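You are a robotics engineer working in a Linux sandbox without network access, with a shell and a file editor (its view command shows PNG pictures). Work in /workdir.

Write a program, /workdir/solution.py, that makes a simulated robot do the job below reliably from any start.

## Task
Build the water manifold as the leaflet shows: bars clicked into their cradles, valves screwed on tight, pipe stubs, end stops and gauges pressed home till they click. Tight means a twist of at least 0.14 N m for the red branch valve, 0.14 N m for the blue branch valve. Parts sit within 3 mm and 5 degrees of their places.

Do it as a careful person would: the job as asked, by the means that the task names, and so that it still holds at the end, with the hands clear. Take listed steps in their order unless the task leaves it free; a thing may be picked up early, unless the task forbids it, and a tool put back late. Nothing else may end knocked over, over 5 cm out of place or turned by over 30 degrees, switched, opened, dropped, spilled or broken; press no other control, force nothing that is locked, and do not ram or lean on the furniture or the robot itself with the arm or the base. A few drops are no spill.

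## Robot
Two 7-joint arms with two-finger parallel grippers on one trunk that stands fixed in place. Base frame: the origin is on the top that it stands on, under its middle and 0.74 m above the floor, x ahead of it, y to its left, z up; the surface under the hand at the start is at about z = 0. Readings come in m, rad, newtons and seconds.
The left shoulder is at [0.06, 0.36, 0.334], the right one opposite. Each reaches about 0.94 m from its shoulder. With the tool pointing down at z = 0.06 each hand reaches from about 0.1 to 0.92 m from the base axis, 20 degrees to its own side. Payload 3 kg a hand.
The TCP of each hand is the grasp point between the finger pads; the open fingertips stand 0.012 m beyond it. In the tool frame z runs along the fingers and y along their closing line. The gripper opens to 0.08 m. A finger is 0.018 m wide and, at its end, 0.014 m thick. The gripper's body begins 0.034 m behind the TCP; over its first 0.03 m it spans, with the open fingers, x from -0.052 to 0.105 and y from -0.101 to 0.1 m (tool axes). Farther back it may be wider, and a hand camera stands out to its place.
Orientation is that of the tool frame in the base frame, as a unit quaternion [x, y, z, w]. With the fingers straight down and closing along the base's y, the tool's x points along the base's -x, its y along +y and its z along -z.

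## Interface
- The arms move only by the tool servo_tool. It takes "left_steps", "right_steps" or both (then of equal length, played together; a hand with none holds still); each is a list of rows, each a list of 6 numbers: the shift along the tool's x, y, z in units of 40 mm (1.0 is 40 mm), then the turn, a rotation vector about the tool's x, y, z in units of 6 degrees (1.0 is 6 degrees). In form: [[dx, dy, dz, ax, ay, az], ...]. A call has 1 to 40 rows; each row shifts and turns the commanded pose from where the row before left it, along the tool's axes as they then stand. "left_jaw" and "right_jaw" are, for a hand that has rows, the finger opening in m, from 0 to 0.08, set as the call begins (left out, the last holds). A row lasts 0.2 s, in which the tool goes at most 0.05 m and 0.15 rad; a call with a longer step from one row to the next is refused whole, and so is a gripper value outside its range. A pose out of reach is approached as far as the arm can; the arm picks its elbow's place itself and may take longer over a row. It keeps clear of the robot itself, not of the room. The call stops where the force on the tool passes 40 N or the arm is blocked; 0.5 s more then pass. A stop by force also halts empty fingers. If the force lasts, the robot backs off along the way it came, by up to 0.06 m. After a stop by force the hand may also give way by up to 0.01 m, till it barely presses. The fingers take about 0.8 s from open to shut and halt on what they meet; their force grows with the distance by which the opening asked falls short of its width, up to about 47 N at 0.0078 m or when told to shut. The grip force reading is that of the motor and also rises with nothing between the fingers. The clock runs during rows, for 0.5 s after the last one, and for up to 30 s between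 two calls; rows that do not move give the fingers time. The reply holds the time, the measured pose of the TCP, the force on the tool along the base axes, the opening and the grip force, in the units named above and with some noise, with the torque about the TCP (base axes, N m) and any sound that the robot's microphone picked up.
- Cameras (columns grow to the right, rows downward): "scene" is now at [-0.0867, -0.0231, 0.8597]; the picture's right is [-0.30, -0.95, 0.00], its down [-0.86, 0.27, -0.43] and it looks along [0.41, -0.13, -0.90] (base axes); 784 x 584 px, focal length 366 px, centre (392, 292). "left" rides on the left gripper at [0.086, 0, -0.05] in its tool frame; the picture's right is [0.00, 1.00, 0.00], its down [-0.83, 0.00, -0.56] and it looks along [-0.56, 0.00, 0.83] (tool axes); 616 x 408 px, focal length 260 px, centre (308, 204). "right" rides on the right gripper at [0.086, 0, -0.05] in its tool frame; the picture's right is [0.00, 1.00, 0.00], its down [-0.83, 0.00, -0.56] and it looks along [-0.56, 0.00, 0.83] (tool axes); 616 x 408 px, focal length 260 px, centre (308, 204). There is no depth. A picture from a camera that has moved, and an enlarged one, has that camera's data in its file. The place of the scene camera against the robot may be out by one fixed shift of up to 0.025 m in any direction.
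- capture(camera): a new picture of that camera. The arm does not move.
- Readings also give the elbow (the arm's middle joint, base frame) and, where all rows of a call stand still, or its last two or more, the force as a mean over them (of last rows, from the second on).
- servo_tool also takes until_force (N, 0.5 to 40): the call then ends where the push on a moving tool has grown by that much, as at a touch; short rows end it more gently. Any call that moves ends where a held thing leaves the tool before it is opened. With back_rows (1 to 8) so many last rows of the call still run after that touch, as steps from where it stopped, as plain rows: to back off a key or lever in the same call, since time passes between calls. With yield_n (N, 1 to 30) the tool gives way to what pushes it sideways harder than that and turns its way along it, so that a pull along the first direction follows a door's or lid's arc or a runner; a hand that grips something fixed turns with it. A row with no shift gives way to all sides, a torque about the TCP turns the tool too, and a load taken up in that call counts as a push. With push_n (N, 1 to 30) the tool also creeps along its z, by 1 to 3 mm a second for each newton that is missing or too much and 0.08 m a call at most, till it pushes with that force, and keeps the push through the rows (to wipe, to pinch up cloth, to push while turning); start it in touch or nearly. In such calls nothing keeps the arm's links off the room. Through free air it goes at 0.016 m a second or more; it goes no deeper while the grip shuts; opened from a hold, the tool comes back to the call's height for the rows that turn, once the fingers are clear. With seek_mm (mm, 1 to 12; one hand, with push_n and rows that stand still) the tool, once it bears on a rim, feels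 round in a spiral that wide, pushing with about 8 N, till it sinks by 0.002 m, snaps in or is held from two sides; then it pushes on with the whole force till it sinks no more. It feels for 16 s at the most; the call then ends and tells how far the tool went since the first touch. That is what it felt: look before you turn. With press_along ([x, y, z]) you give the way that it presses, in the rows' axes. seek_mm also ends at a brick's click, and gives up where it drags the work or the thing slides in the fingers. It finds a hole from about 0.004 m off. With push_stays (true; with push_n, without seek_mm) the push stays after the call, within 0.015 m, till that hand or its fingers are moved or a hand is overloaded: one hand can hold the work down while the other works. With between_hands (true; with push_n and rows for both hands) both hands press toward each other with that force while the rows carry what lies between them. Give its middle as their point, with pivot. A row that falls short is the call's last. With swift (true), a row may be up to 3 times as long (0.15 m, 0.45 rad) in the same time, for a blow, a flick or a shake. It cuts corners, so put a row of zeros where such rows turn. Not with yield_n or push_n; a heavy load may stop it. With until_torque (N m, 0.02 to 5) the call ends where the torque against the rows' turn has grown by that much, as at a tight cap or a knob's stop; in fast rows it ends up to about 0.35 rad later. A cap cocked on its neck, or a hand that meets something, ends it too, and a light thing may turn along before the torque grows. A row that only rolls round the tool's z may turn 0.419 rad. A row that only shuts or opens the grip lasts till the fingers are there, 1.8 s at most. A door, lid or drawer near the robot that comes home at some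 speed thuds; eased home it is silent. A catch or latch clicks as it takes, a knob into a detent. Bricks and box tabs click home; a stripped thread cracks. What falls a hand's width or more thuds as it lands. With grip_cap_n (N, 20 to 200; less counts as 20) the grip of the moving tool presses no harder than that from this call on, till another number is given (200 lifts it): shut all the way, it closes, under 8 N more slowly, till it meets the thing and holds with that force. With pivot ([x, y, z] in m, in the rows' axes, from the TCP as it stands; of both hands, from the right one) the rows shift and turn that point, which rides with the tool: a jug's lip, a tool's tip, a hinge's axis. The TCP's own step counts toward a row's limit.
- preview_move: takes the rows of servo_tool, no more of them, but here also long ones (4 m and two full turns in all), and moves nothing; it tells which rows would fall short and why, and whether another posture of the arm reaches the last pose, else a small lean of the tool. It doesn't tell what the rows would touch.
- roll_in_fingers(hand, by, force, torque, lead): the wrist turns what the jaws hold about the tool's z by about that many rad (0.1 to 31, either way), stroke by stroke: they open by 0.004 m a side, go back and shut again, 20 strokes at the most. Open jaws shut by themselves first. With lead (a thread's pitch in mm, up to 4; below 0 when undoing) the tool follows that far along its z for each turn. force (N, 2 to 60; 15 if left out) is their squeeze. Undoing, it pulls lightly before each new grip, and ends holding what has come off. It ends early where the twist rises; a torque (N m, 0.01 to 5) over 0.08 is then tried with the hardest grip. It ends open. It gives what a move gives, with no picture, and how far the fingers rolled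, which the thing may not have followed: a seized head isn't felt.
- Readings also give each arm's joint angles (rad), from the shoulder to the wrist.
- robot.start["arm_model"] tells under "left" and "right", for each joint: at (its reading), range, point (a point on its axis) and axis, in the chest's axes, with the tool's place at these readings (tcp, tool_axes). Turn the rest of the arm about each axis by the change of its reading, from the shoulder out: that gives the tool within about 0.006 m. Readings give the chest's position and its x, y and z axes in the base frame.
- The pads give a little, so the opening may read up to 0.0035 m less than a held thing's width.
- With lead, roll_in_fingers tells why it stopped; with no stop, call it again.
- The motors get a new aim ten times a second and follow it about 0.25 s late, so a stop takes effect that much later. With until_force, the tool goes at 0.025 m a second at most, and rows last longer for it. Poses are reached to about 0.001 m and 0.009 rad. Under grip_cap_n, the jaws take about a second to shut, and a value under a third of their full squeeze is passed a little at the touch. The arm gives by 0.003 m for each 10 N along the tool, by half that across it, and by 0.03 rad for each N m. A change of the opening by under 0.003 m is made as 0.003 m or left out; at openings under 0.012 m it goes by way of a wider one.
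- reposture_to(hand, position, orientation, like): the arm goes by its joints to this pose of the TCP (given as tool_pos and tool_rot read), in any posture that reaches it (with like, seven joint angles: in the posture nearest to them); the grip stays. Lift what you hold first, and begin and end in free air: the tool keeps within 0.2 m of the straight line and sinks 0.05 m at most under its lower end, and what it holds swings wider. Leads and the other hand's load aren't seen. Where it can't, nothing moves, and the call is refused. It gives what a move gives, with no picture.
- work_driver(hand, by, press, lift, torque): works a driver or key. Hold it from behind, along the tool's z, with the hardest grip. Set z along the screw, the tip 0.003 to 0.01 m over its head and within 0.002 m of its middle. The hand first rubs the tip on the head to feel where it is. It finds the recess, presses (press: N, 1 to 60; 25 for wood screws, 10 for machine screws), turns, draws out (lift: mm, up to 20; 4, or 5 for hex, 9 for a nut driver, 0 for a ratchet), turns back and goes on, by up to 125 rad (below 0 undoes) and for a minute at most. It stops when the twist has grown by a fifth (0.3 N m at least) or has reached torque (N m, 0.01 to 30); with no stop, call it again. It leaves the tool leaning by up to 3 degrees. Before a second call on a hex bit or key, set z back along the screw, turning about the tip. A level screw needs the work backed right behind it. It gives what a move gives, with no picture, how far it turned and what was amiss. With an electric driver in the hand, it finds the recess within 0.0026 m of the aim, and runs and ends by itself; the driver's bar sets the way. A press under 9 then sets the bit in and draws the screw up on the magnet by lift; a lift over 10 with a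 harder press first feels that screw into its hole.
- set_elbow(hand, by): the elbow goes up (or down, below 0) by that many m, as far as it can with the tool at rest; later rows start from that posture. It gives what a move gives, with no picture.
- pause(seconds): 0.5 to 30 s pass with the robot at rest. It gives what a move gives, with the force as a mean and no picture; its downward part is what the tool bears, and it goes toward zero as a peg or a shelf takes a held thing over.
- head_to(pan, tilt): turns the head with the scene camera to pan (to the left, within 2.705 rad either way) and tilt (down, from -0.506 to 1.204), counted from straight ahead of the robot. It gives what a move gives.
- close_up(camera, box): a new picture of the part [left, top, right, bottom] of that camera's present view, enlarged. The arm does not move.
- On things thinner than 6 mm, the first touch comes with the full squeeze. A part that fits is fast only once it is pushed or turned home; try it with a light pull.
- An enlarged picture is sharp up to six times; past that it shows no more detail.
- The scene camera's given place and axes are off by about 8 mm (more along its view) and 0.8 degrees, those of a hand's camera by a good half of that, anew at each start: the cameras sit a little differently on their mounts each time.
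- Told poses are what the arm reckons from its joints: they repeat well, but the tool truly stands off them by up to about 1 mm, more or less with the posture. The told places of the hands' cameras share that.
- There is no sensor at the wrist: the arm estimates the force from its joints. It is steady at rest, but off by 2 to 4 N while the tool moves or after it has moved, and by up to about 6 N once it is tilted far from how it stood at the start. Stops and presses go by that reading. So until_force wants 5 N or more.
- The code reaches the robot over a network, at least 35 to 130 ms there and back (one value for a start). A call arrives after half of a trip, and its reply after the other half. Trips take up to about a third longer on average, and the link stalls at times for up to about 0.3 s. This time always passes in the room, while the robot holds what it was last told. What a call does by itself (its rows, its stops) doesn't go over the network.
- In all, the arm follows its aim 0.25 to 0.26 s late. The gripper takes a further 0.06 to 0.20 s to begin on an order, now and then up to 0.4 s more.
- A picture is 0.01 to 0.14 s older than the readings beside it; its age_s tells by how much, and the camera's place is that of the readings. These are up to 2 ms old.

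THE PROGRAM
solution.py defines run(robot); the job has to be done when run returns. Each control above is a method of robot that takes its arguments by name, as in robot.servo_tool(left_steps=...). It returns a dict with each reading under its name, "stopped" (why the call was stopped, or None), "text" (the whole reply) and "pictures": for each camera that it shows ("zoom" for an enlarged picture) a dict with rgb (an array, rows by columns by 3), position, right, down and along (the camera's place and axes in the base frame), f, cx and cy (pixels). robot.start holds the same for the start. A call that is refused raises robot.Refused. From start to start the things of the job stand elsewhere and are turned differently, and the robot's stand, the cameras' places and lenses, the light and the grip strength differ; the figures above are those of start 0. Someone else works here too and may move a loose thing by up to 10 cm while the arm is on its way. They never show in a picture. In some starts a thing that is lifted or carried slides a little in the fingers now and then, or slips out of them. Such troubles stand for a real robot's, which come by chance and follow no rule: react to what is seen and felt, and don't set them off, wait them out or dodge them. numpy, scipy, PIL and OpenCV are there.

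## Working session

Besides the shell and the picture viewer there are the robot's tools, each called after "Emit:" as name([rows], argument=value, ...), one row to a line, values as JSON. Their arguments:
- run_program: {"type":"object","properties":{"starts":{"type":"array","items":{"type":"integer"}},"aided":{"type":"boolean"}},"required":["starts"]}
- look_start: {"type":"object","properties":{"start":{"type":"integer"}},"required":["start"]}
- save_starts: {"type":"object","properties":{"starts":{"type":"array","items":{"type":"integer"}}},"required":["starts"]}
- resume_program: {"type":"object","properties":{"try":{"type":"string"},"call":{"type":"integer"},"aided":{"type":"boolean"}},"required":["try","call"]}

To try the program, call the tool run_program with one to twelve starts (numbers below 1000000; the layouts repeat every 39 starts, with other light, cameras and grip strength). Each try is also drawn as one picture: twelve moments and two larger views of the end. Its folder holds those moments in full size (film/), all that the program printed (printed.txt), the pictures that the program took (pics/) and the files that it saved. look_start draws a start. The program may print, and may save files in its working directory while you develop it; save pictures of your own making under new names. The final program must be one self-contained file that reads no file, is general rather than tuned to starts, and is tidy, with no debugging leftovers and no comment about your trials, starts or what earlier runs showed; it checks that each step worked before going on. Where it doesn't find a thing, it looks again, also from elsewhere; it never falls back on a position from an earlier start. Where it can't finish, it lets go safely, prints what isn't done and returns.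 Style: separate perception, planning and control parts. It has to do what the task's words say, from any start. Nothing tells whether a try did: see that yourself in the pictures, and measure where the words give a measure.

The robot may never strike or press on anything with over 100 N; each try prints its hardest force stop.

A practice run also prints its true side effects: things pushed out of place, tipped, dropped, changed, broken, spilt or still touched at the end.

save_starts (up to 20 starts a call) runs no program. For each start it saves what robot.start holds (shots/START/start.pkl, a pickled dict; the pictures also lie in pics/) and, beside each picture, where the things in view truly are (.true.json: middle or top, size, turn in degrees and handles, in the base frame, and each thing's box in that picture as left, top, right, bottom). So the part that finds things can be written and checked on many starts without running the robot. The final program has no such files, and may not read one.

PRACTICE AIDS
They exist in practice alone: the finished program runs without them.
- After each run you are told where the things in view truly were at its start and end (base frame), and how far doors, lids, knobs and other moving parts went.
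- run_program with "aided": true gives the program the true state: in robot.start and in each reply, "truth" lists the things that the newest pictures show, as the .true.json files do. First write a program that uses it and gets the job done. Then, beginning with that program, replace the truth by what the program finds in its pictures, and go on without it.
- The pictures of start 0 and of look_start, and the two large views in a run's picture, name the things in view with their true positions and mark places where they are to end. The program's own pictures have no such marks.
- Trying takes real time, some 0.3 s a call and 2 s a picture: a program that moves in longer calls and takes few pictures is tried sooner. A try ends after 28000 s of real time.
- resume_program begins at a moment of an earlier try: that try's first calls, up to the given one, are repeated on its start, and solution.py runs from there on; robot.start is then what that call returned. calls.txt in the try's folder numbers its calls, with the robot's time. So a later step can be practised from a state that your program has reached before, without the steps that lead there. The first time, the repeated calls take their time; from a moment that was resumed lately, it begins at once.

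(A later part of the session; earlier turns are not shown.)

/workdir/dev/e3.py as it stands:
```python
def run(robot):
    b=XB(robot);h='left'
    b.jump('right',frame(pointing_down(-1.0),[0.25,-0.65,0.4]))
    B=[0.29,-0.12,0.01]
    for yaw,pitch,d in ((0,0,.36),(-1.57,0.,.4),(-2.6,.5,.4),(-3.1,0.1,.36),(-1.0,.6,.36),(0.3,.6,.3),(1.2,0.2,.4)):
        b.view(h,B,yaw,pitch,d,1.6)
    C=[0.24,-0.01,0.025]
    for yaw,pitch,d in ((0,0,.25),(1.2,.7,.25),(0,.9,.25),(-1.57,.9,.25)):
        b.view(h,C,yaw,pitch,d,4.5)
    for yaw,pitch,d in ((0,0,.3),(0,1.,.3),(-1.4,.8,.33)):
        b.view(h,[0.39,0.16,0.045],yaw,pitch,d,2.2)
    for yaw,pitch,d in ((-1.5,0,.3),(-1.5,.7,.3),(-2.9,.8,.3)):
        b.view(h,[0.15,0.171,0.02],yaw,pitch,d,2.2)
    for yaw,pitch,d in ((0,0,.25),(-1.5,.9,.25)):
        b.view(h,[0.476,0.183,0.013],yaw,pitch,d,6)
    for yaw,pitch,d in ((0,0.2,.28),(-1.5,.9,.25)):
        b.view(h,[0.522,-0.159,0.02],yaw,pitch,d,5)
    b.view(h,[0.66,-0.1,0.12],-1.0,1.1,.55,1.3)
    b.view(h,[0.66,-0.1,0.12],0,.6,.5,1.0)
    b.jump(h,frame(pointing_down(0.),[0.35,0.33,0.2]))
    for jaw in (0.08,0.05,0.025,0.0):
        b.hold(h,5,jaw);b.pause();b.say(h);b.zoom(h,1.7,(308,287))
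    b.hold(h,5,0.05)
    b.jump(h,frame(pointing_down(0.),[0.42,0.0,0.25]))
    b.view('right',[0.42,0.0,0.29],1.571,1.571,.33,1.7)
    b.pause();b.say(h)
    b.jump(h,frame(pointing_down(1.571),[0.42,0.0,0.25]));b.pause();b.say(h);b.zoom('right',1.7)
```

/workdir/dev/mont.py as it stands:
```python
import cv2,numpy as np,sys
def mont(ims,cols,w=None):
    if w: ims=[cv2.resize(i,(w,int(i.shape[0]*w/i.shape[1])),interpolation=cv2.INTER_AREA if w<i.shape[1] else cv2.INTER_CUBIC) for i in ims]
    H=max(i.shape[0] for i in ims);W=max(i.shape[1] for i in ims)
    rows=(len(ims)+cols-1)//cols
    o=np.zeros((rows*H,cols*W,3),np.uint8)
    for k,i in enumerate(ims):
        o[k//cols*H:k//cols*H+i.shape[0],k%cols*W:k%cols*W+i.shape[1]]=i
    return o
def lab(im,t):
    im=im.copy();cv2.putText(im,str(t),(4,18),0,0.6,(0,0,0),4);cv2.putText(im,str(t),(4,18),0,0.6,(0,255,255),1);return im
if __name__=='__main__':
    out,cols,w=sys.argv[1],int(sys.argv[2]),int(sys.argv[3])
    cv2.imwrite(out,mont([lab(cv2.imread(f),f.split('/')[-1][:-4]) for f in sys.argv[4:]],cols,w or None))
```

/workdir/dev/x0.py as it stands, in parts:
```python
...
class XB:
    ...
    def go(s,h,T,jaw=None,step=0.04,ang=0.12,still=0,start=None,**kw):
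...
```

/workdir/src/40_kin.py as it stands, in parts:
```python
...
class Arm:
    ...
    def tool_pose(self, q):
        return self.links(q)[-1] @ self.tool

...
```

Emit:
run_program(starts=[0])

```text
start 0: the program crashed; ended at 33 s after 26 calls; force stops 0; side effects: none; picture: runs/009_start0/film.png
truly, at the start (base frame, m): hot manifold bar middle [0.15, 0.171, 0.02], turned -107.0 degrees; red branch valve middle [0.371, 0.022, 0.014], turned -170.0 degrees; long red pipe stub middle [0.374, 0.219, 0.055], turned -76.0 degrees; pressure gauge middle [0.522, -0.159, 0.02], turned -81.0 degrees; red branch valve middle [0.259, 0.068, 0.029], turned -90.0 degrees; short red pipe stub middle [0.388, 0.16, 0.04], turned -76.0 degrees; end stop middle [0.476, 0.183, 0.013], turned -71.0 degrees; red branch valve middle [0.334, 0.294, 0.014], turned -5.0 degrees; short red pipe stub middle [0.402, 0.102, 0.04], turned -76.0 degrees; end stop middle [0.592, 0.208, 0.013], turned -99.0 degrees; cold manifold bar middle [0.302, -0.477, 0.02], turned -72.0 degrees; blue branch valve middle [0.143, -0.232, 0.014], turned -10.0 degrees; short blue pipe stub middle [0.423, -0.42, 0.04], turned -92.0 degrees; end stop middle [0.498, -0.392, 0.013], turned -95.0 degrees; blue branch valve middle [0.587, -0.538, 0.014], turned 129.0 degrees; short blue pipe stub middle [0.422, -0.48, 0.04], turned -92.0 degrees
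truly, at the end (base frame, m): hot manifold bar middle [0.15, 0.171, 0.02], turned -107.0 degrees; red branch valve middle [0.371, 0.022, 0.014], turned -170.0 degrees; long red pipe stub middle [0.374, 0.219, 0.055], turned -76.0 degrees; pressure gauge middle [0.522, -0.159, 0.02], turned -81.0 degrees; red branch valve middle [0.259, 0.068, 0.029], turned -90.0 degrees; short red pipe stub middle [0.388, 0.16, 0.04], turned -76.0 degrees; end stop middle [0.476, 0.183, 0.013], turned -71.0 degrees; red branch valve middle [0.334, 0.294, 0.014], turned -5.0 degrees; end stop middle [0.592, 0.208, 0.013], turned -99.0 degrees; cold manifold bar middle [0.302, -0.477, 0.02], turned -72.0 degrees; blue branch valve middle [0.143, -0.232, 0.014], turned -10.0 degrees; short blue pipe stub middle [0.423, -0.42, 0.04], turned -92.0 degrees; end stop middle [0.498, -0.392, 0.013], turned -95.0 degrees; blue branch valve middle [0.587, -0.538, 0.014], turned 129.0 degrees; short blue pipe stub middle [0.422, -0.48, 0.04], turned -92.0 degrees; end stop middle [0.552, -0.341, 0.013], turned -69.0 degrees
Traceback (most recent call last):
  File "solution.py", line 235, in run
    b.view(h,C,yaw,pitch,d,4.5)
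    ~~~~~~^^^^^^^^^^^^^^^^^^^^^
  File "solution.py", line 225, in view
    s.jump(h,frame(R,np.array(target)-R@(CAMP+dist*CAMA)));s.pause(0.8)
    ~~~~~~^^^^^^^^^^^^^^^^^^^^^^^^^^^^^^^^^^^^^^^^^^^^^^^^
  File "solution.py", line 202, in jump
    s.last=s.r.reposture_to(hand=h,position=T[:3,3].tolist(),orientation=Rotation.from_matrix(T[:3,:3]).as_quat().tolist(),like=q.tolist())
           ~~~~~~~~~~~~~~~~^^^^^^^^^^^^^^^^^^^^^^^^^^^^^^^^^^^^^^^^^^^^^^^^^^^^^^^^^^^^^^^^^^^^^^^^^^^^^^^^^^^^^^^^^^^^^^^^^^^^^^^^^^^^^^^^
Refused: it found no way there; nothing moved
```

```bash
cd /workdir && P=$(ls -d runs/*start0 | tail -1); echo $P; python3 dev/mont.py v/a.png 6 320 $P/pics/*zoom.png
```

```text
runs/009_start0
```

View /workdir/v/a.png

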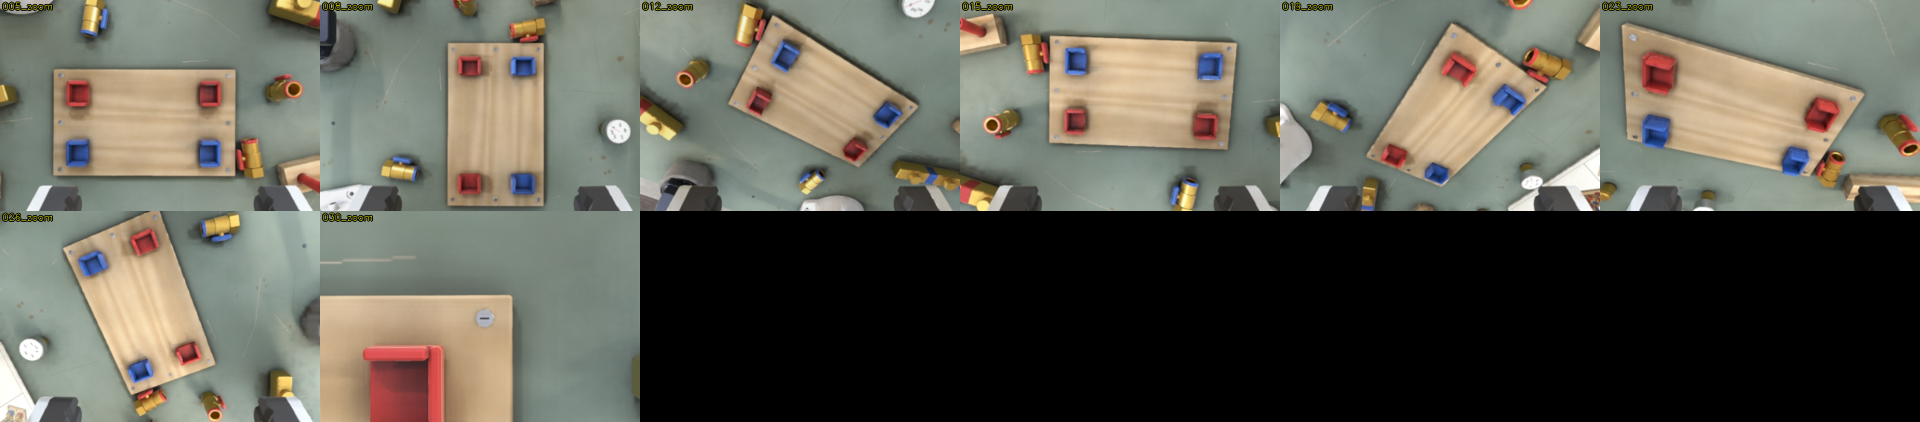

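```bash
cd /workdir && python3 - <<'EOF'
s=open('dev/x0.py').read()
s=s.replace("""        s.last=s.r.reposture_to(hand=h,position=T[:3,3].tolist(),orientation=Rotation.from_matrix(T[:3,:3]).as_quat().tolist(),like=q.tolist())
""","""        try: s.last=s.r.reposture_to(hand=h,position=T[:3,3].tolist(),orientation=Rotation.from_matrix(T[:3,:3]).as_quat().tolist(),like=q.tolist())
        except s.r.Refused as e:
            P=A.tool_pose(q0+np.linspace(0,1,20)[:,None]*(q-q0))[:,:3,3]
            print('REFUSED',e,q0.round(2),q.round(2),P[[0,5,10,15,19]].round(2).tolist());s.go(h,T)
""")
open('dev/x0.py','w').write(s)
s=open('dev/e3.py').read()
s=s.replace("for yaw,pitch,d in ((0,0,.36),(-1.57,0.,.4),(-2.6,.5,.4),(-3.1,0.1,.36),(-1.0,.6,.36),(0.3,.6,.3),(1.2,0.2,.4)):","for yaw,pitch,d in ():").replace("C=[0.24,-0.01,0.025]","C=[0.268,-0.018,0.025]").replace("(0,0,.25),(1.2,.7,.25),(0,.9,.25),(-1.57,.9,.25)","(0,0,.25),(0.5,.7,.25),(-0.6,.9,.25),(-1.57,.9,.25)")
open('dev/e3.py','w').write(s)
EOF
cat src/00_head.py src/40_kin.py dev/x0.py dev/e3.py > solution.py
```

```text
(no output)
```

Emit:
run_program(starts=[0])

```text
start 0: the program crashed; ended at 35 s after 25 calls; force stops 0; side effects: none; picture: runs/010_start0/film.png
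truly, at the start (base frame, m): hot manifold bar middle [0.15, 0.171, 0.02], turned -107.0 degrees; red branch valve middle [0.371, 0.022, 0.014], turned -170.0 degrees; long red pipe stub middle [0.374, 0.219, 0.055], turned -76.0 degrees; pressure gauge middle [0.522, -0.159, 0.02], turned -81.0 degrees; red branch valve middle [0.259, 0.068, 0.029], turned -90.0 degrees; short red pipe stub middle [0.388, 0.16, 0.04], turned -76.0 degrees; end stop middle [0.476, 0.183, 0.013], turned -71.0 degrees; red branch valve middle [0.334, 0.294, 0.014], turned -5.0 degrees; short red pipe stub middle [0.402, 0.102, 0.04], turned -76.0 degrees; end stop middle [0.592, 0.208, 0.013], turned -99.0 degrees; cold manifold bar middle [0.302, -0.477, 0.02], turned -72.0 degrees; blue branch valve middle [0.143, -0.232, 0.014], turned -10.0 degrees; short blue pipe stub middle [0.423, -0.42, 0.04], turned -92.0 degrees; end stop middle [0.498, -0.392, 0.013], turned -95.0 degrees; blue branch valve middle [0.587, -0.538, 0.014], turned 129.0 degrees; short blue pipe stub middle [0.422, -0.48, 0.04], turned -92.0 degrees
truly, at the end (base frame, m): hot manifold bar middle [0.15, 0.171, 0.02], turned -107.0 degrees; pressure gauge middle [0.522, -0.159, 0.02], turned -81.0 degrees; red branch valve middle [0.259, 0.068, 0.029], turned -90.0 degrees; end stop middle [0.476, 0.183, 0.013], turned -71.0 degrees; red branch valve middle [0.334, 0.294, 0.014], turned -5.0 degrees; end stop middle [0.592, 0.208, 0.013], turned -99.0 degrees; cold manifold bar middle [0.302, -0.477, 0.02], turned -72.0 degrees; blue branch valve middle [0.143, -0.232, 0.014], turned -10.0 degrees; short blue pipe stub middle [0.423, -0.42, 0.04], turned -92.0 degrees; end stop middle [0.498, -0.392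, 0.013], turned -95.0 degrees; blue branch valve middle [0.587, -0.538, 0.014], turned 129.0 degrees; short blue pipe stub middle [0.422, -0.48, 0.04], turned -92.0 degrees; end stop middle [0.552, -0.341, 0.013], turned -69.0 degrees; long blue pipe stub middle [0.42, -0.54, 0.055], turned -92.0 degrees; pressure gauge middle [0.42, -0.693, 0.02], turned -57.0 degrees; pipe holder middle [0.388, 0.16, 0.013], turned -76.0 degrees
Traceback (most recent call last):
  File "solution.py", line 242, in run
    b.view(h,[0.15,0.171,0.02],yaw,pitch,d,2.2)
    ~~~~~~^^^^^^^^^^^^^^^^^^^^^^^^^^^^^^^^^^^^^
  File "solution.py", line 228, in view
    s.jump(h,frame(R,np.array(target)-R@(CAMP+dist*CAMA)));s.pause(0.8)
    ~~~~~~^^^^^^^^^^^^^^^^^^^^^^^^^^^^^^^^^^^^^^^^^^^^^^^^
  File "solution.py", line 201, in jump
    q=Q[c.argmin()]
        ~~~~~~~~^^
ValueError: attempt to get argmin of an empty sequence
```

```bash
cd /workdir && P=$(ls -d runs/*start0 | tail -1); echo $P; python3 dev/mont.py v/a.png 5 390 $P/pics/*zoom.png
```

```text
runs/010_start0
```

View /workdir/v/a.png

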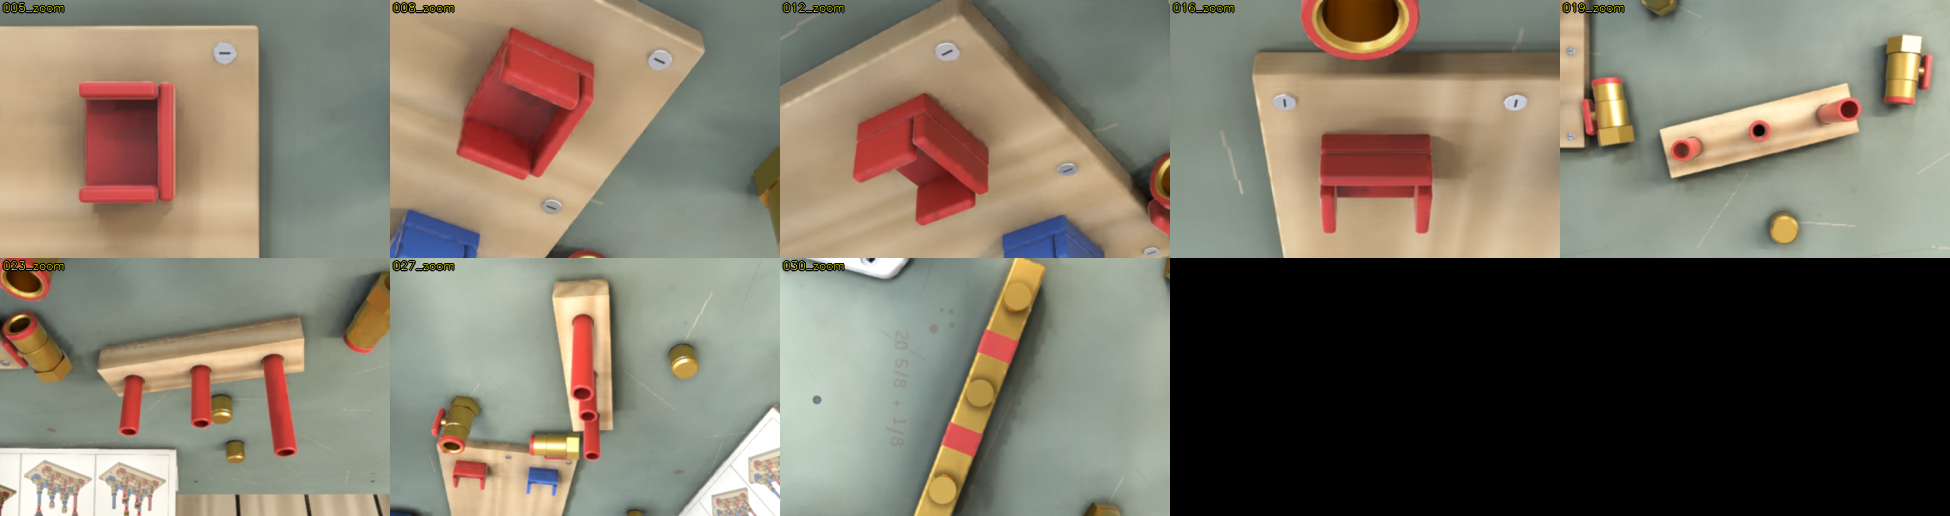

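```bash
cd /workdir && ls -la . src dev && cat src/00_head.py src/10_solids.py
```

```text
.:
total 48
drwxr-xr-x  9 agent agent  4096 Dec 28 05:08 .
drwxr-xr-x 22 root  root   4096 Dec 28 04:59 ..
drwxr-xr-x  2 agent agent  4096 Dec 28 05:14 dev
drwxr-xr-x  2 agent agent  4096 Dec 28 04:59 pics
drwxr-xr-x 22 agent agent  4096 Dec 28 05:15 runs
drwxr-xr-x 41 agent agent  4096 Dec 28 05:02 shots
-rw-r--r--  1 agent agent 10976 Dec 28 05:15 solution.py
drwxr-xr-x  2 agent agent  4096 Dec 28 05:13 src
drwxr-xr-x  3 agent agent  4096 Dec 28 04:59 start0
drwxr-xr-x  2 agent agent  4096 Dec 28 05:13 v

dev:
total 60
drwxr-xr-x 2 agent agent 4096 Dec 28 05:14 .
drwxr-xr-x 9 agent agent 4096 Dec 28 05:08 ..
-rw-r--r-- 1 agent agent  874 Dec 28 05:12 colstat.py
-rw-r--r-- 1 agent agent 1552 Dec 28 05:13 common.py
-rw-r--r-- 1 agent agent 1694 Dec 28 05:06 e1.py
-rw-r--r-- 1 agent agent 1789 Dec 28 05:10 e2.py
-rw-r--r-- 1 agent agent 1269 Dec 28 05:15 e3.py
-rw-r--r-- 1 agent agent 1882 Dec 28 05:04 lib0.py
-rw-r--r-- 1 agent agent  786 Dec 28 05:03 mont.py
-rw-r--r-- 1 agent agent 1209 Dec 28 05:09 ortho.py
-rw-r--r-- 1 agent agent  439 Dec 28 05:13 t_cls.py
-rw-r--r-- 1 agent agent  797 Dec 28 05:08 t_kin.py
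-rw-r--r-- 1 agent agent  569 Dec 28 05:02 tab.py
-rw-r--r-- 1 agent agent 2510 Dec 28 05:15 x0.py

src:
total 40
drwxr-xr-x 2 agent agent 4096 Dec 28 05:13 .
drwxr-xr-x 9 agent agent 4096 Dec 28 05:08 ..
-rw-r--r-- 1 agent agent 2951 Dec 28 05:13 00_head.py
-rw-r--r-- 1 agent agent 2334 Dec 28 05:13 10_solids.py
-rw-r--r-- 1 agent agent 4733 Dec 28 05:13 20_view.py
-rw-r--r-- 1 agent agent 5281 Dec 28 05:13 24_fit.py
-rw-r--r-- 1 agent agent 4246 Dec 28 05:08 40_kin.py
"""Builds the water manifold of the leaflet with a two-armed robot."""
import itertools
from dataclasses import dataclass, field

import cv2
import numpy as np
from scipy.spatial import ConvexHull
from scipy.spatial.transform import Rotation

MM = 0.001
DEG = np.pi / 180
HANDS = ("left", "right")
EX, EY, EZ = np.eye(3)


# ======================================================================================
# Geometry
# ======================================================================================

def unit(v):
    v = np.asarray(v, float)
    return v / np.maximum(np.linalg.norm(v, axis=-1, keepdims=True), 1e-12)


def wrap(angle):
    return (angle + np.pi) % (2 * np.pi) - np.pi


def rot(axis, angle):
    """Rotation matrices about one unit axis, for one angle or an array of them."""
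    k = np.array([[0, -axis[2], axis[1]], [axis[2], 0, -axis[0]], [-axis[1], axis[0], 0]])
    a = np.asarray(angle, float)[..., None, None]
    return np.eye(3) + np.sin(a) * k + (1 - np.cos(a)) * (k @ k)


def frame(R=np.eye(3), p=(0, 0, 0)):
    """4 x 4 poses from rotations and positions."""
    R, p = np.asarray(R, float), np.asarray(p, float)
    T = np.zeros(np.broadcast_shapes(R.shape[:-2], p.shape[:-1]) + (4, 4))
    T[..., :3, :3], T[..., :3, 3], T[..., 3, 3] = R, p, 1
    return T


def shift(x=0.0, y=0.0, z=0.0):
    return frame(p=(x, y, z))


def spin(axis, angle, point=(0, 0, 0)):
    """Poses that turn about the line through a point."""
    R = rot(axis, angle)
    return frame(R, np.asarray(point, float) - R @ np.asarray(point, float))


def twist(v):
    """The pose of a small step: three shifts and a rotation vector."""
    return frame(Rotation.from_rotvec(v[3:]).as_matrix(), v[:3])


def inverse(T):
    Rt = np.swapaxes(T[..., :3, :3], -1, -2)
    return frame(Rt, -(Rt @ T[..., :3, 3:])[..., 0])


def carry(T, points):
    """Points (n x 3, or a single one) moved by one pose or a stack of poses."""
    points = np.asarray(points, float)
    if points.ndim == 1:
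        return T[..., :3, :3] @ points + T[..., :3, 3]
    return points @ np.swapaxes(T[..., :3, :3], -1, -2) + T[..., None, :3, 3]


def rotvec(R):
    return Rotation.from_matrix(R).as_rotvec()


def gap(A, B):
    """Distance and angle between two poses."""
    return np.linalg.norm(A[:3, 3] - B[:3, 3]), np.linalg.norm(rotvec(A[:3, :3].T @ B[:3, :3]))


def between(A, B, n):
    """n poses on the straight way from A to B, the last being B."""
    s = np.arange(1, n + 1)[:, None] / n
    turn = Rotation.from_rotvec(s * rotvec(A[:3, :3].T @ B[:3, :3])).as_matrix()
    return frame(A[:3, :3] @ turn, A[:3, 3] + s * (B[:3, 3] - A[:3, 3]))


def heading(v):
    return np.arctan2(v[1], v[0])


def flat(angle):
    return np.array([np.cos(angle), np.sin(angle), 0.0])


def pointing_down(yaw):
    """Tool axes with the fingers straight down; the hand camera looks toward the yaw."""
    return rot(EZ, yaw) @ np.diag([-1.0, 1.0, -1.0])


# ======================================================================================
# Shapes of the parts (built in mm, kept in m)
# ======================================================================================

BENCH, WOOD, BRASS, RED, BLUE, WHITE, GREY = range(7)
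ANY = 7  # a surface whose colour tells nothing
COLOUR_NAMES = {RED: "red", BLUE: "blue"}


class Solid:
    """A convex body of one colour."""

    def __init__(self, colour, corners):
        self.colour, self.corners = colour, np.asarray(corners, float) * MM
        self.planes = np.unique(ConvexHull(self.corners).equations.round(7), axis=0)


def box(colour, x, y, z, pose=np.eye(4)):
    return Solid(colour, carry(pose, list(itertools.product(x, y, z))))


def lathe(colour, profile, sides=24, pose=np.eye(4)):
    """A body of revolution about z from (radius, z) pairs."""
    a = np.arange(sides) * 2 * np.pi / sides
    rings = [np.stack([r * np.cos(a), r * np.sin(a), np.full(sides, z)], -1) for r, z in profile]
    return Solid(colour, carry(pose, np.concatenate(rings)))


def rod(colour, radius, z0, z1, sides=24, pose=np.eye(4)):
    return lathe(colour, [(radius, z0), (radius, z1)], sides, pose)


def moved(solids, pose):
    return [Solid(s.colour, carry(pose, s.corners / MM)) for s in solids]


class Shape:
    """A set of solids that move together."""

    def __init__(self, solids):
        self.solids = solids
        self.colours = np.array([s.colour for s in solids])
        self.corners = np.concatenate([s.corners for s in solids])
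        self.middle = (self.corners.min(0) + self.corners.max(0)) / 2
        self.radius = np.linalg.norm(self.corners - self.middle, axis=1).max()
        most = max(len(s.planes) for s in solids)
        self.planes = np.array([np.resize(s.planes, (most, 4)) for s in solids])

    def hit(self, origin, rays):
        """Distance along each unit ray to each solid, inf where it misses."""
        slope = np.einsum("nk,spk->nsp", rays, self.planes[..., :3])
        height = self.planes[..., :3] @ origin + self.planes[..., 3]
        t = -height / np.where(np.abs(slope) < 1e-9, 1e-9, slope)
        enter = np.where(slope < -1e-9, t, -np.inf).max(-1)
        leave = np.where(slope < -1e-9, np.inf, t).min(-1)
        return np.where((enter < leave) & (enter > 0), enter, np.inf)
```

```bash
cd /workdir && cat src/20_view.py src/24_fit.py src/40_kin.py
```

```text
# ======================================================================================
# Perception: pictures
# ======================================================================================

def soft(x):
    return np.clip(0.5 + x, 0, 1)


def chroma(rgb):
    """Log ratios of red and blue to green, and the brightness."""
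    level = cv2.GaussianBlur(rgb.astype(np.float32), (0, 0), 0.8) + 6
    log = np.log(level)
    return log[..., 0] - log[..., 1], log[..., 2] - log[..., 1], level.mean(-1)


def colour_cast(pictures):
    """How much greener than usual a camera shows the bench top."""
    found = []
    for picture in pictures:
        r, b, _ = chroma(picture["rgb"])
        green = -r - 0.6 * b
        found.append(green[(green > 0.085) & (r < 0.0) & (np.abs(b + 0.08) < 0.15)])
    found = np.concatenate(found)
    return float(np.median(found)) - 0.155 if len(found) > 2000 else 0.0


def classify(rgb, cast):
    """The share of each colour class in each pixel."""
    r, b, level = chroma(rgb)
    r, b = r + 0.6 * cast, b + 0.66 * cast
    share = np.zeros(r.shape + (7,), np.float32)
    rest = np.ones_like(r)
    for colour, evidence in ((RED, (r + 0.3 * b - 0.32) / 0.16), (BLUE, (b - 0.5 * r - 0.36) / 0.2),
                             (BRASS, (0.5 * r - b - 0.0 - 0.5 - 0.45 * np.maximum(r, 0) + 0.07) / 0.1),
                             (BENCH, (-r - 0.6 * b - 0.07) / 0.06), (WOOD, (r - b - 0.2) / 0.1)):
        share[..., colour] = rest * soft(evidence)
        rest = rest - share[..., colour]
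    small = [cv2.resize(m, None, fx=0.125, fy=0.125, interpolation=cv2.INTER_AREA)
             for m in (share[..., BENCH] * level, share[..., BENCH])]
    lit, weight = (cv2.GaussianBlur(m, (0, 0), 6) + 0.02 * m.mean() for m in small)
    bench = cv2.resize((lit + 0.01) / (weight + 1e-4), r.shape[::-1])
    share[..., WHITE] = rest * soft((level / bench - 1.2) / 0.4)
    share[..., GREY] = rest - share[..., WHITE]
    return share


class View:
    """A picture with its camera; `mount` corrects the camera's told pose."""

    def __init__(self, picture, camera, mount=np.eye(4), cast=0.0):
        axes = np.array([picture["right"], picture["down"], picture["along"]]).T
        self.told = frame(Rotation.from_matrix(axes).as_matrix(), picture["position"])
        self.camera, self.pose = camera, self.told @ mount
        self.f, self.centre = picture["f"], np.array([picture["cx"], picture["cy"]]) - 0.5
        self.rgb = picture["rgb"]
        self.share = classify(self.rgb, cast)
        self.size = np.array(self.rgb.shape[1::-1])
        self.blockers = []  # what of the robot stands in the picture

    @property
    def eye(self):
        return self.pose[:3, 3]

    def local(self, points):
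        return (np.asarray(points) - self.eye) @ self.pose[:3, :3]

    def project(self, points):
        p = self.local(points)
        return p[..., :2] / np.maximum(p[..., 2:], 0.005) * self.f + self.centre

    def rays(self, pixels):
        xy = (np.asarray(pixels) - self.centre) / self.f
        return unit(np.concatenate([xy, np.ones_like(xy[..., :1])], -1) @ self.pose[:3, :3].T)

    def on_level(self, pixels, z):
        rays = self.rays(pixels)
        return self.eye + rays * ((z - self.eye[2]) / np.minimum(rays[..., 2:], -1e-3))

    def contains(self, pixels, border=0):
        return ((pixels >= border) & (pixels <= self.size - 1 - border)).all(-1)

    def sample(self, pixels):
        """Colour shares at an array (n x m x 2) of pixel places."""
        where = np.ascontiguousarray(pixels, np.float32)
        return np.stack([cv2.remap(np.ascontiguousarray(self.share[..., c]), where, None, cv2.INTER_LINEAR,
                                   borderMode=cv2.BORDER_REPLICATE) for c in range(7)], -1)

    def trace(self, pixels, things):
        """What each pixel meets first: distance, index of the thing (-1: none), solid, colour."""
        rays = self.rays(pixels)
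        depth = np.full(len(rays), np.inf)
        owner, solid = np.full((2, len(rays)), -1)
        colour = np.full(len(rays), BENCH)
        for k, thing in enumerate(things):
            to_middle = carry(thing.pose, thing.shape.middle) - self.eye
            near = np.flatnonzero(to_middle @ to_middle - (rays @ to_middle) ** 2 < thing.shape.radius ** 2)
            if len(near):
                t = thing.shape.hit(carry(inverse(thing.pose), self.eye), rays[near] @ thing.pose[:3, :3])
                first = t.min(1) < depth[near]
                near, t = near[first], t[first]
                depth[near], owner[near], solid[near] = t.min(1), k, t.argmin(1)
                colour[near] = thing.shape.colours[solid[near]]
        return depth, owner, solid, colour


# ======================================================================================
# Perception: fitting shapes to the colour edges of pictures
# ======================================================================================

def outline(view, thing, others, count=260):
    """Visible colour borders of a thing: points, picture normals, inner and outer colours."""
    starts, ends, solids = [], [], []
    for k, solid in enumerate(thing.shape.solids):
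        corners = carry(thing.pose, solid.corners)
        if solid.colour != ANY and view.local(corners)[:, 2].min() > 0.01:
            ring = corners[cv2.convexHull(view.project(corners).astype(np.float32), returnPoints=False)[:, 0]]
            starts.append(ring), ends.append(np.roll(ring, -1, 0)), solids.append(np.full(len(ring), k))
    if not starts:
        return np.zeros((0, 3)), np.zeros((0, 2)), np.zeros(0, int), np.zeros(0, int)
    starts, ends, solids = np.concatenate(starts), np.concatenate(ends), np.concatenate(solids)
    step = view.project(ends) - view.project(starts)
    length = np.linalg.norm(step, axis=1) + 1e-9
    total = np.cumsum(length)
    along = np.arange(1, total[-1], max(total[-1] / (2 * count), 2.0))
    edge = np.searchsorted(total, along)
    points = ends[edge] - (ends - starts)[edge] * ((total[edge] - along) / length[edge])[:, None]
    normals = unit(step[edge, ::-1] * [1, -1])
    pixels = view.project(points)
    keep = view.contains(pixels, 4)
    points, normals, pixels, solids = points[keep], normals[keep], pixels[keep], solids[edge][keep]
    things = [thing] + [o for o in others if o is not thing] + view.blockers
    n = len(points)
    depth, owner, solid, colour = view.trace(
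        np.concatenate([pixels - 0.7 * normals, pixels + 0.7 * normals, pixels + 3 * normals]), things)
    inner, outer, beyond = colour[:n], colour[n:2 * n], colour[2 * n:]
    covered = (owner[n:2 * n] > 0) & (depth[n:2 * n] < depth[:n] - 2 * MM)
    blocked = np.maximum(owner[n:2 * n], owner[2 * n:]) >= len(things) - len(view.blockers)
    keep = (owner[:n] == 0) & (solid[:n] == solids) & (inner != outer) & (inner != beyond) & ~covered & ~blocked
    return points[keep], normals[keep], inner[keep], outer[keep]


def edge_offsets(view, points, normals, inner, reach):
    """How far along its normal each border really lies (pixels), and how clear it is (0..1)."""
    span = max(reach * view.f / np.median(view.local(points)[:, 2]), 3.0)
    steps = np.linspace(-1.25 * span, 1.25 * span, 2 * int(min(1.25 * span, 30) + 1) + 1)
    profile = view.sample(view.project(points)[:, None] + steps[:, None] * normals[:, None])
    profile = np.take_along_axis(profile, inner[:, None, None], 2)[..., 0]
    fall = profile[:, :-1] - profile[:, 1:]
    places = (steps[:-1] + steps[1:]) / 2
    wide = cv2.boxFilter(fall, -1, (5, 1), normalize=False, borderType=cv2.BORDER_CONSTANT)
    best = (wide * (1 - 0.5 * (places / span) ** 2)).argmax(1)
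    window = np.maximum(fall, 0) * (np.abs(np.arange(len(places)) - best[:, None]) <= 3) + 1e-9
    return (window * places).sum(1) / window.sum(1), wide[np.arange(len(best)), best].clip(0, 1)


def edge_terms(view, thing, others, reach):
    """Least-squares terms of a thing's borders: misfit (m), weight, and its slope in a base twist."""
    points, normals, inner, _ = outline(view, thing, others)
    if len(points) < 6:
        return np.zeros(0), np.zeros(0), np.zeros((0, 6))
    offsets, clear = edge_offsets(view, points, normals, inner, reach)
    p = view.local(points)
    misfit = offsets * p[:, 2] / view.f
    across = np.c_[normals, -(normals * p[:, :2]).sum(1) / p[:, 2]] @ view.pose[:3, :3].T
    scale = max(0.35 * reach, 0.8 * np.median(p[:, 2]) / view.f)
    weight = soft((clear - 0.4) / 0.4) / (1 + (misfit / scale) ** 2) ** 2
    return misfit, weight, np.c_[across, np.cross(points, across)]


def twist_basis(anchor):
    """Matrix that turns a twist in the anchor's frame into a twist in the base frame."""
    R, p = anchor[:3, :3], anchor[:3, 3]
    return np.block([[R, np.cross(p, R.T).T], [np.zeros((3, 3)), R]])


def fit(thing, views, others, anchor, spread, reaches=(6 * MM, 3 * MM, 1.5 * MM, 0.8 * MM)):
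    """Moves a thing till its borders lie on those of the pictures; gives the share that does.

    `spread` tells how far it is expected to shift along and turn about the anchor's axes.
    """
    start, spread = thing.pose, np.asarray(spread, float)
    state, support = np.zeros(6), 0.0
    for reach in reaches:
        for _ in range(2):
            terms = [edge_terms(view, thing, others, reach) for view in views]
            misfit, weight, slope = (np.concatenate(t) for t in zip(*terms))
            if len(misfit) < 6:
                return 0.0
            basis = twist_basis(anchor @ frame(p=state[:3]))
            J = slope @ basis * spread
            w = weight / (0.25 * reach) ** 2 * min(1.0, 40 / len(misfit))
            scaled = np.divide(state, spread, out=np.zeros(6), where=spread > 0)
            state = state + spread * np.linalg.solve(J.T @ (J * w[:, None]) + np.eye(6), J.T @ (w * misfit) - scaled)
            thing.pose = anchor @ twist(state) @ inverse(anchor) @ start
            support = float((weight > 0.25).mean())
    return support


# ======================================================================================
# Planning: the arms
# ======================================================================================

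def angle_about(axis, u, v):
    """The turn about the axis that brings u to v."""
    dot = (u * v).sum(-1) - (u @ axis) * (v @ axis)
    return np.arctan2(np.cross(u, v) @ axis, dot)


def two_turns(a, b, u, v, side):
    """Angles with rot(a) rot(b) u = v for crossing axes, and whether they exist."""
    c = a @ b
    alpha = (c * (u @ b) - v @ a) / (c * c - 1)
    beta = (c * (v @ a) - u @ b) / (c * c - 1)
    rest = ((u * u).sum(-1) - alpha ** 2 - beta ** 2 - 2 * alpha * beta * c) / (1 - c * c)
    gamma = side * np.sqrt(np.maximum(rest, 0))
    z = alpha[..., None] * a + beta[..., None] * b + gamma[..., None] * np.cross(a, b)
    return angle_about(a, z, v), angle_about(b, u, z), rest > 0


class Arm:
    """Kinematics of one arm, from the model that the robot gives."""

    def __init__(self, start, hand):
        model = start["arm_model"][hand]
        chest = frame(np.array(start["chest axes"]).T, start["chest position"])
        self.side = 1 if hand == "left" else -1
        self.rest = np.array(model["at"])
        self.low, self.high = np.array(model["range"]).T
        self.points = carry(chest, model["point"])
        self.axes = unit(np.array(model["axis"]) @ chest[:3, :3].T)
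        axes = Rotation.from_matrix(np.array(model["tool_axes"]).T).as_matrix()
        self.tool = chest @ frame(axes, model["tcp"])
        self.shoulder = self.points[0]

    def links(self, q):
        """How each of the seven links stands moved from the model's posture."""
        q = np.asarray(q, float)
        T, out = np.eye(4), []
        for i in range(7):
            T = T @ spin(self.axes[i], q[..., i] - self.rest[i], self.points[i])
            out.append(T)
        return out

    def tool_pose(self, q):
        return self.links(q)[-1] @ self.tool

    def postures(self, poses, last_joint=None):
        """All postures for a stack of tool poses, the last joint sampled: (pose index, q)."""
        a, p = self.axes, self.points
        shoulder, wrist = p[0], p[4]
        if last_joint is None:
            last_joint = np.linspace(self.low[6] + 0.05, self.high[6] - 0.05, 72)
        t7 = np.broadcast_to(last_joint - self.rest[6], (len(poses), np.shape(last_joint)[-1]))
        G = (poses @ inverse(self.tool))[:, None] @ spin(a[6], -t7, p[6])
        index = np.repeat(np.arange(len(poses)), t7.shape[1])
        G, t7 = G.reshape(-1, 4, 4), t7.ravel()
        u, v = wrist - p[3], shoulder - p[3]
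        ru, rv = np.linalg.norm(np.cross(u, a[3])), np.linalg.norm(np.cross(v, a[3]))
        span = ((carry(G, wrist) - shoulder) ** 2).sum(-1) - ((u - v) @ a[3]) ** 2
        cosine = (ru ** 2 + rv ** 2 - span) / (2 * ru * rv)
        t4 = angle_about(a[3], u, v) - np.arccos(np.clip(cosine, -1, 1))
        t4 = self.within_range(t4, 3)
        keep = (np.abs(cosine) < 1) & (t4 + self.rest[3] < self.high[3])
        index, G, t4, t7 = index[keep], G[keep], t4[keep], t7[keep]
        seen_from_forearm = carry(spin(a[3], -t4, p[3]), shoulder) - wrist
        seen_from_hand = carry(inverse(G), shoulder) - wrist
        found = []
        for wrist_side in (1, -1):
            t5, t6, real = two_turns(a[4], a[5], seen_from_hand, seen_from_forearm, wrist_side)
            R = G[:, :3, :3] @ rot(a[5], -t6) @ rot(a[4], -t5) @ rot(a[3], -t4)
            for shoulder_side in (1, -1):
                t1, t2, _ = two_turns(a[0], a[1], a[2], R @ a[2], shoulder_side)
                t3 = angle_about(a[2], a[3], rot(a[1], -t2) @ rot(a[0], -t1) @ R @ a[3])
                t = self.within_range(np.stack([t1, t2, t3, t4, t5, t6, t7], -1), slice(None))
                ok = real & (t + self.rest < self.high).all(-1)
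                found.append((index[ok], t[ok] + self.rest))
        return np.concatenate([f[0] for f in found]), np.concatenate([f[1] for f in found])

    def within_range(self, turn, joint):
        floor = self.low[joint] - self.rest[joint]
        return (turn - floor) % (2 * np.pi) + floor

    def margin(self, q):
        return np.minimum(q - self.low, self.high - q).min(-1)
```

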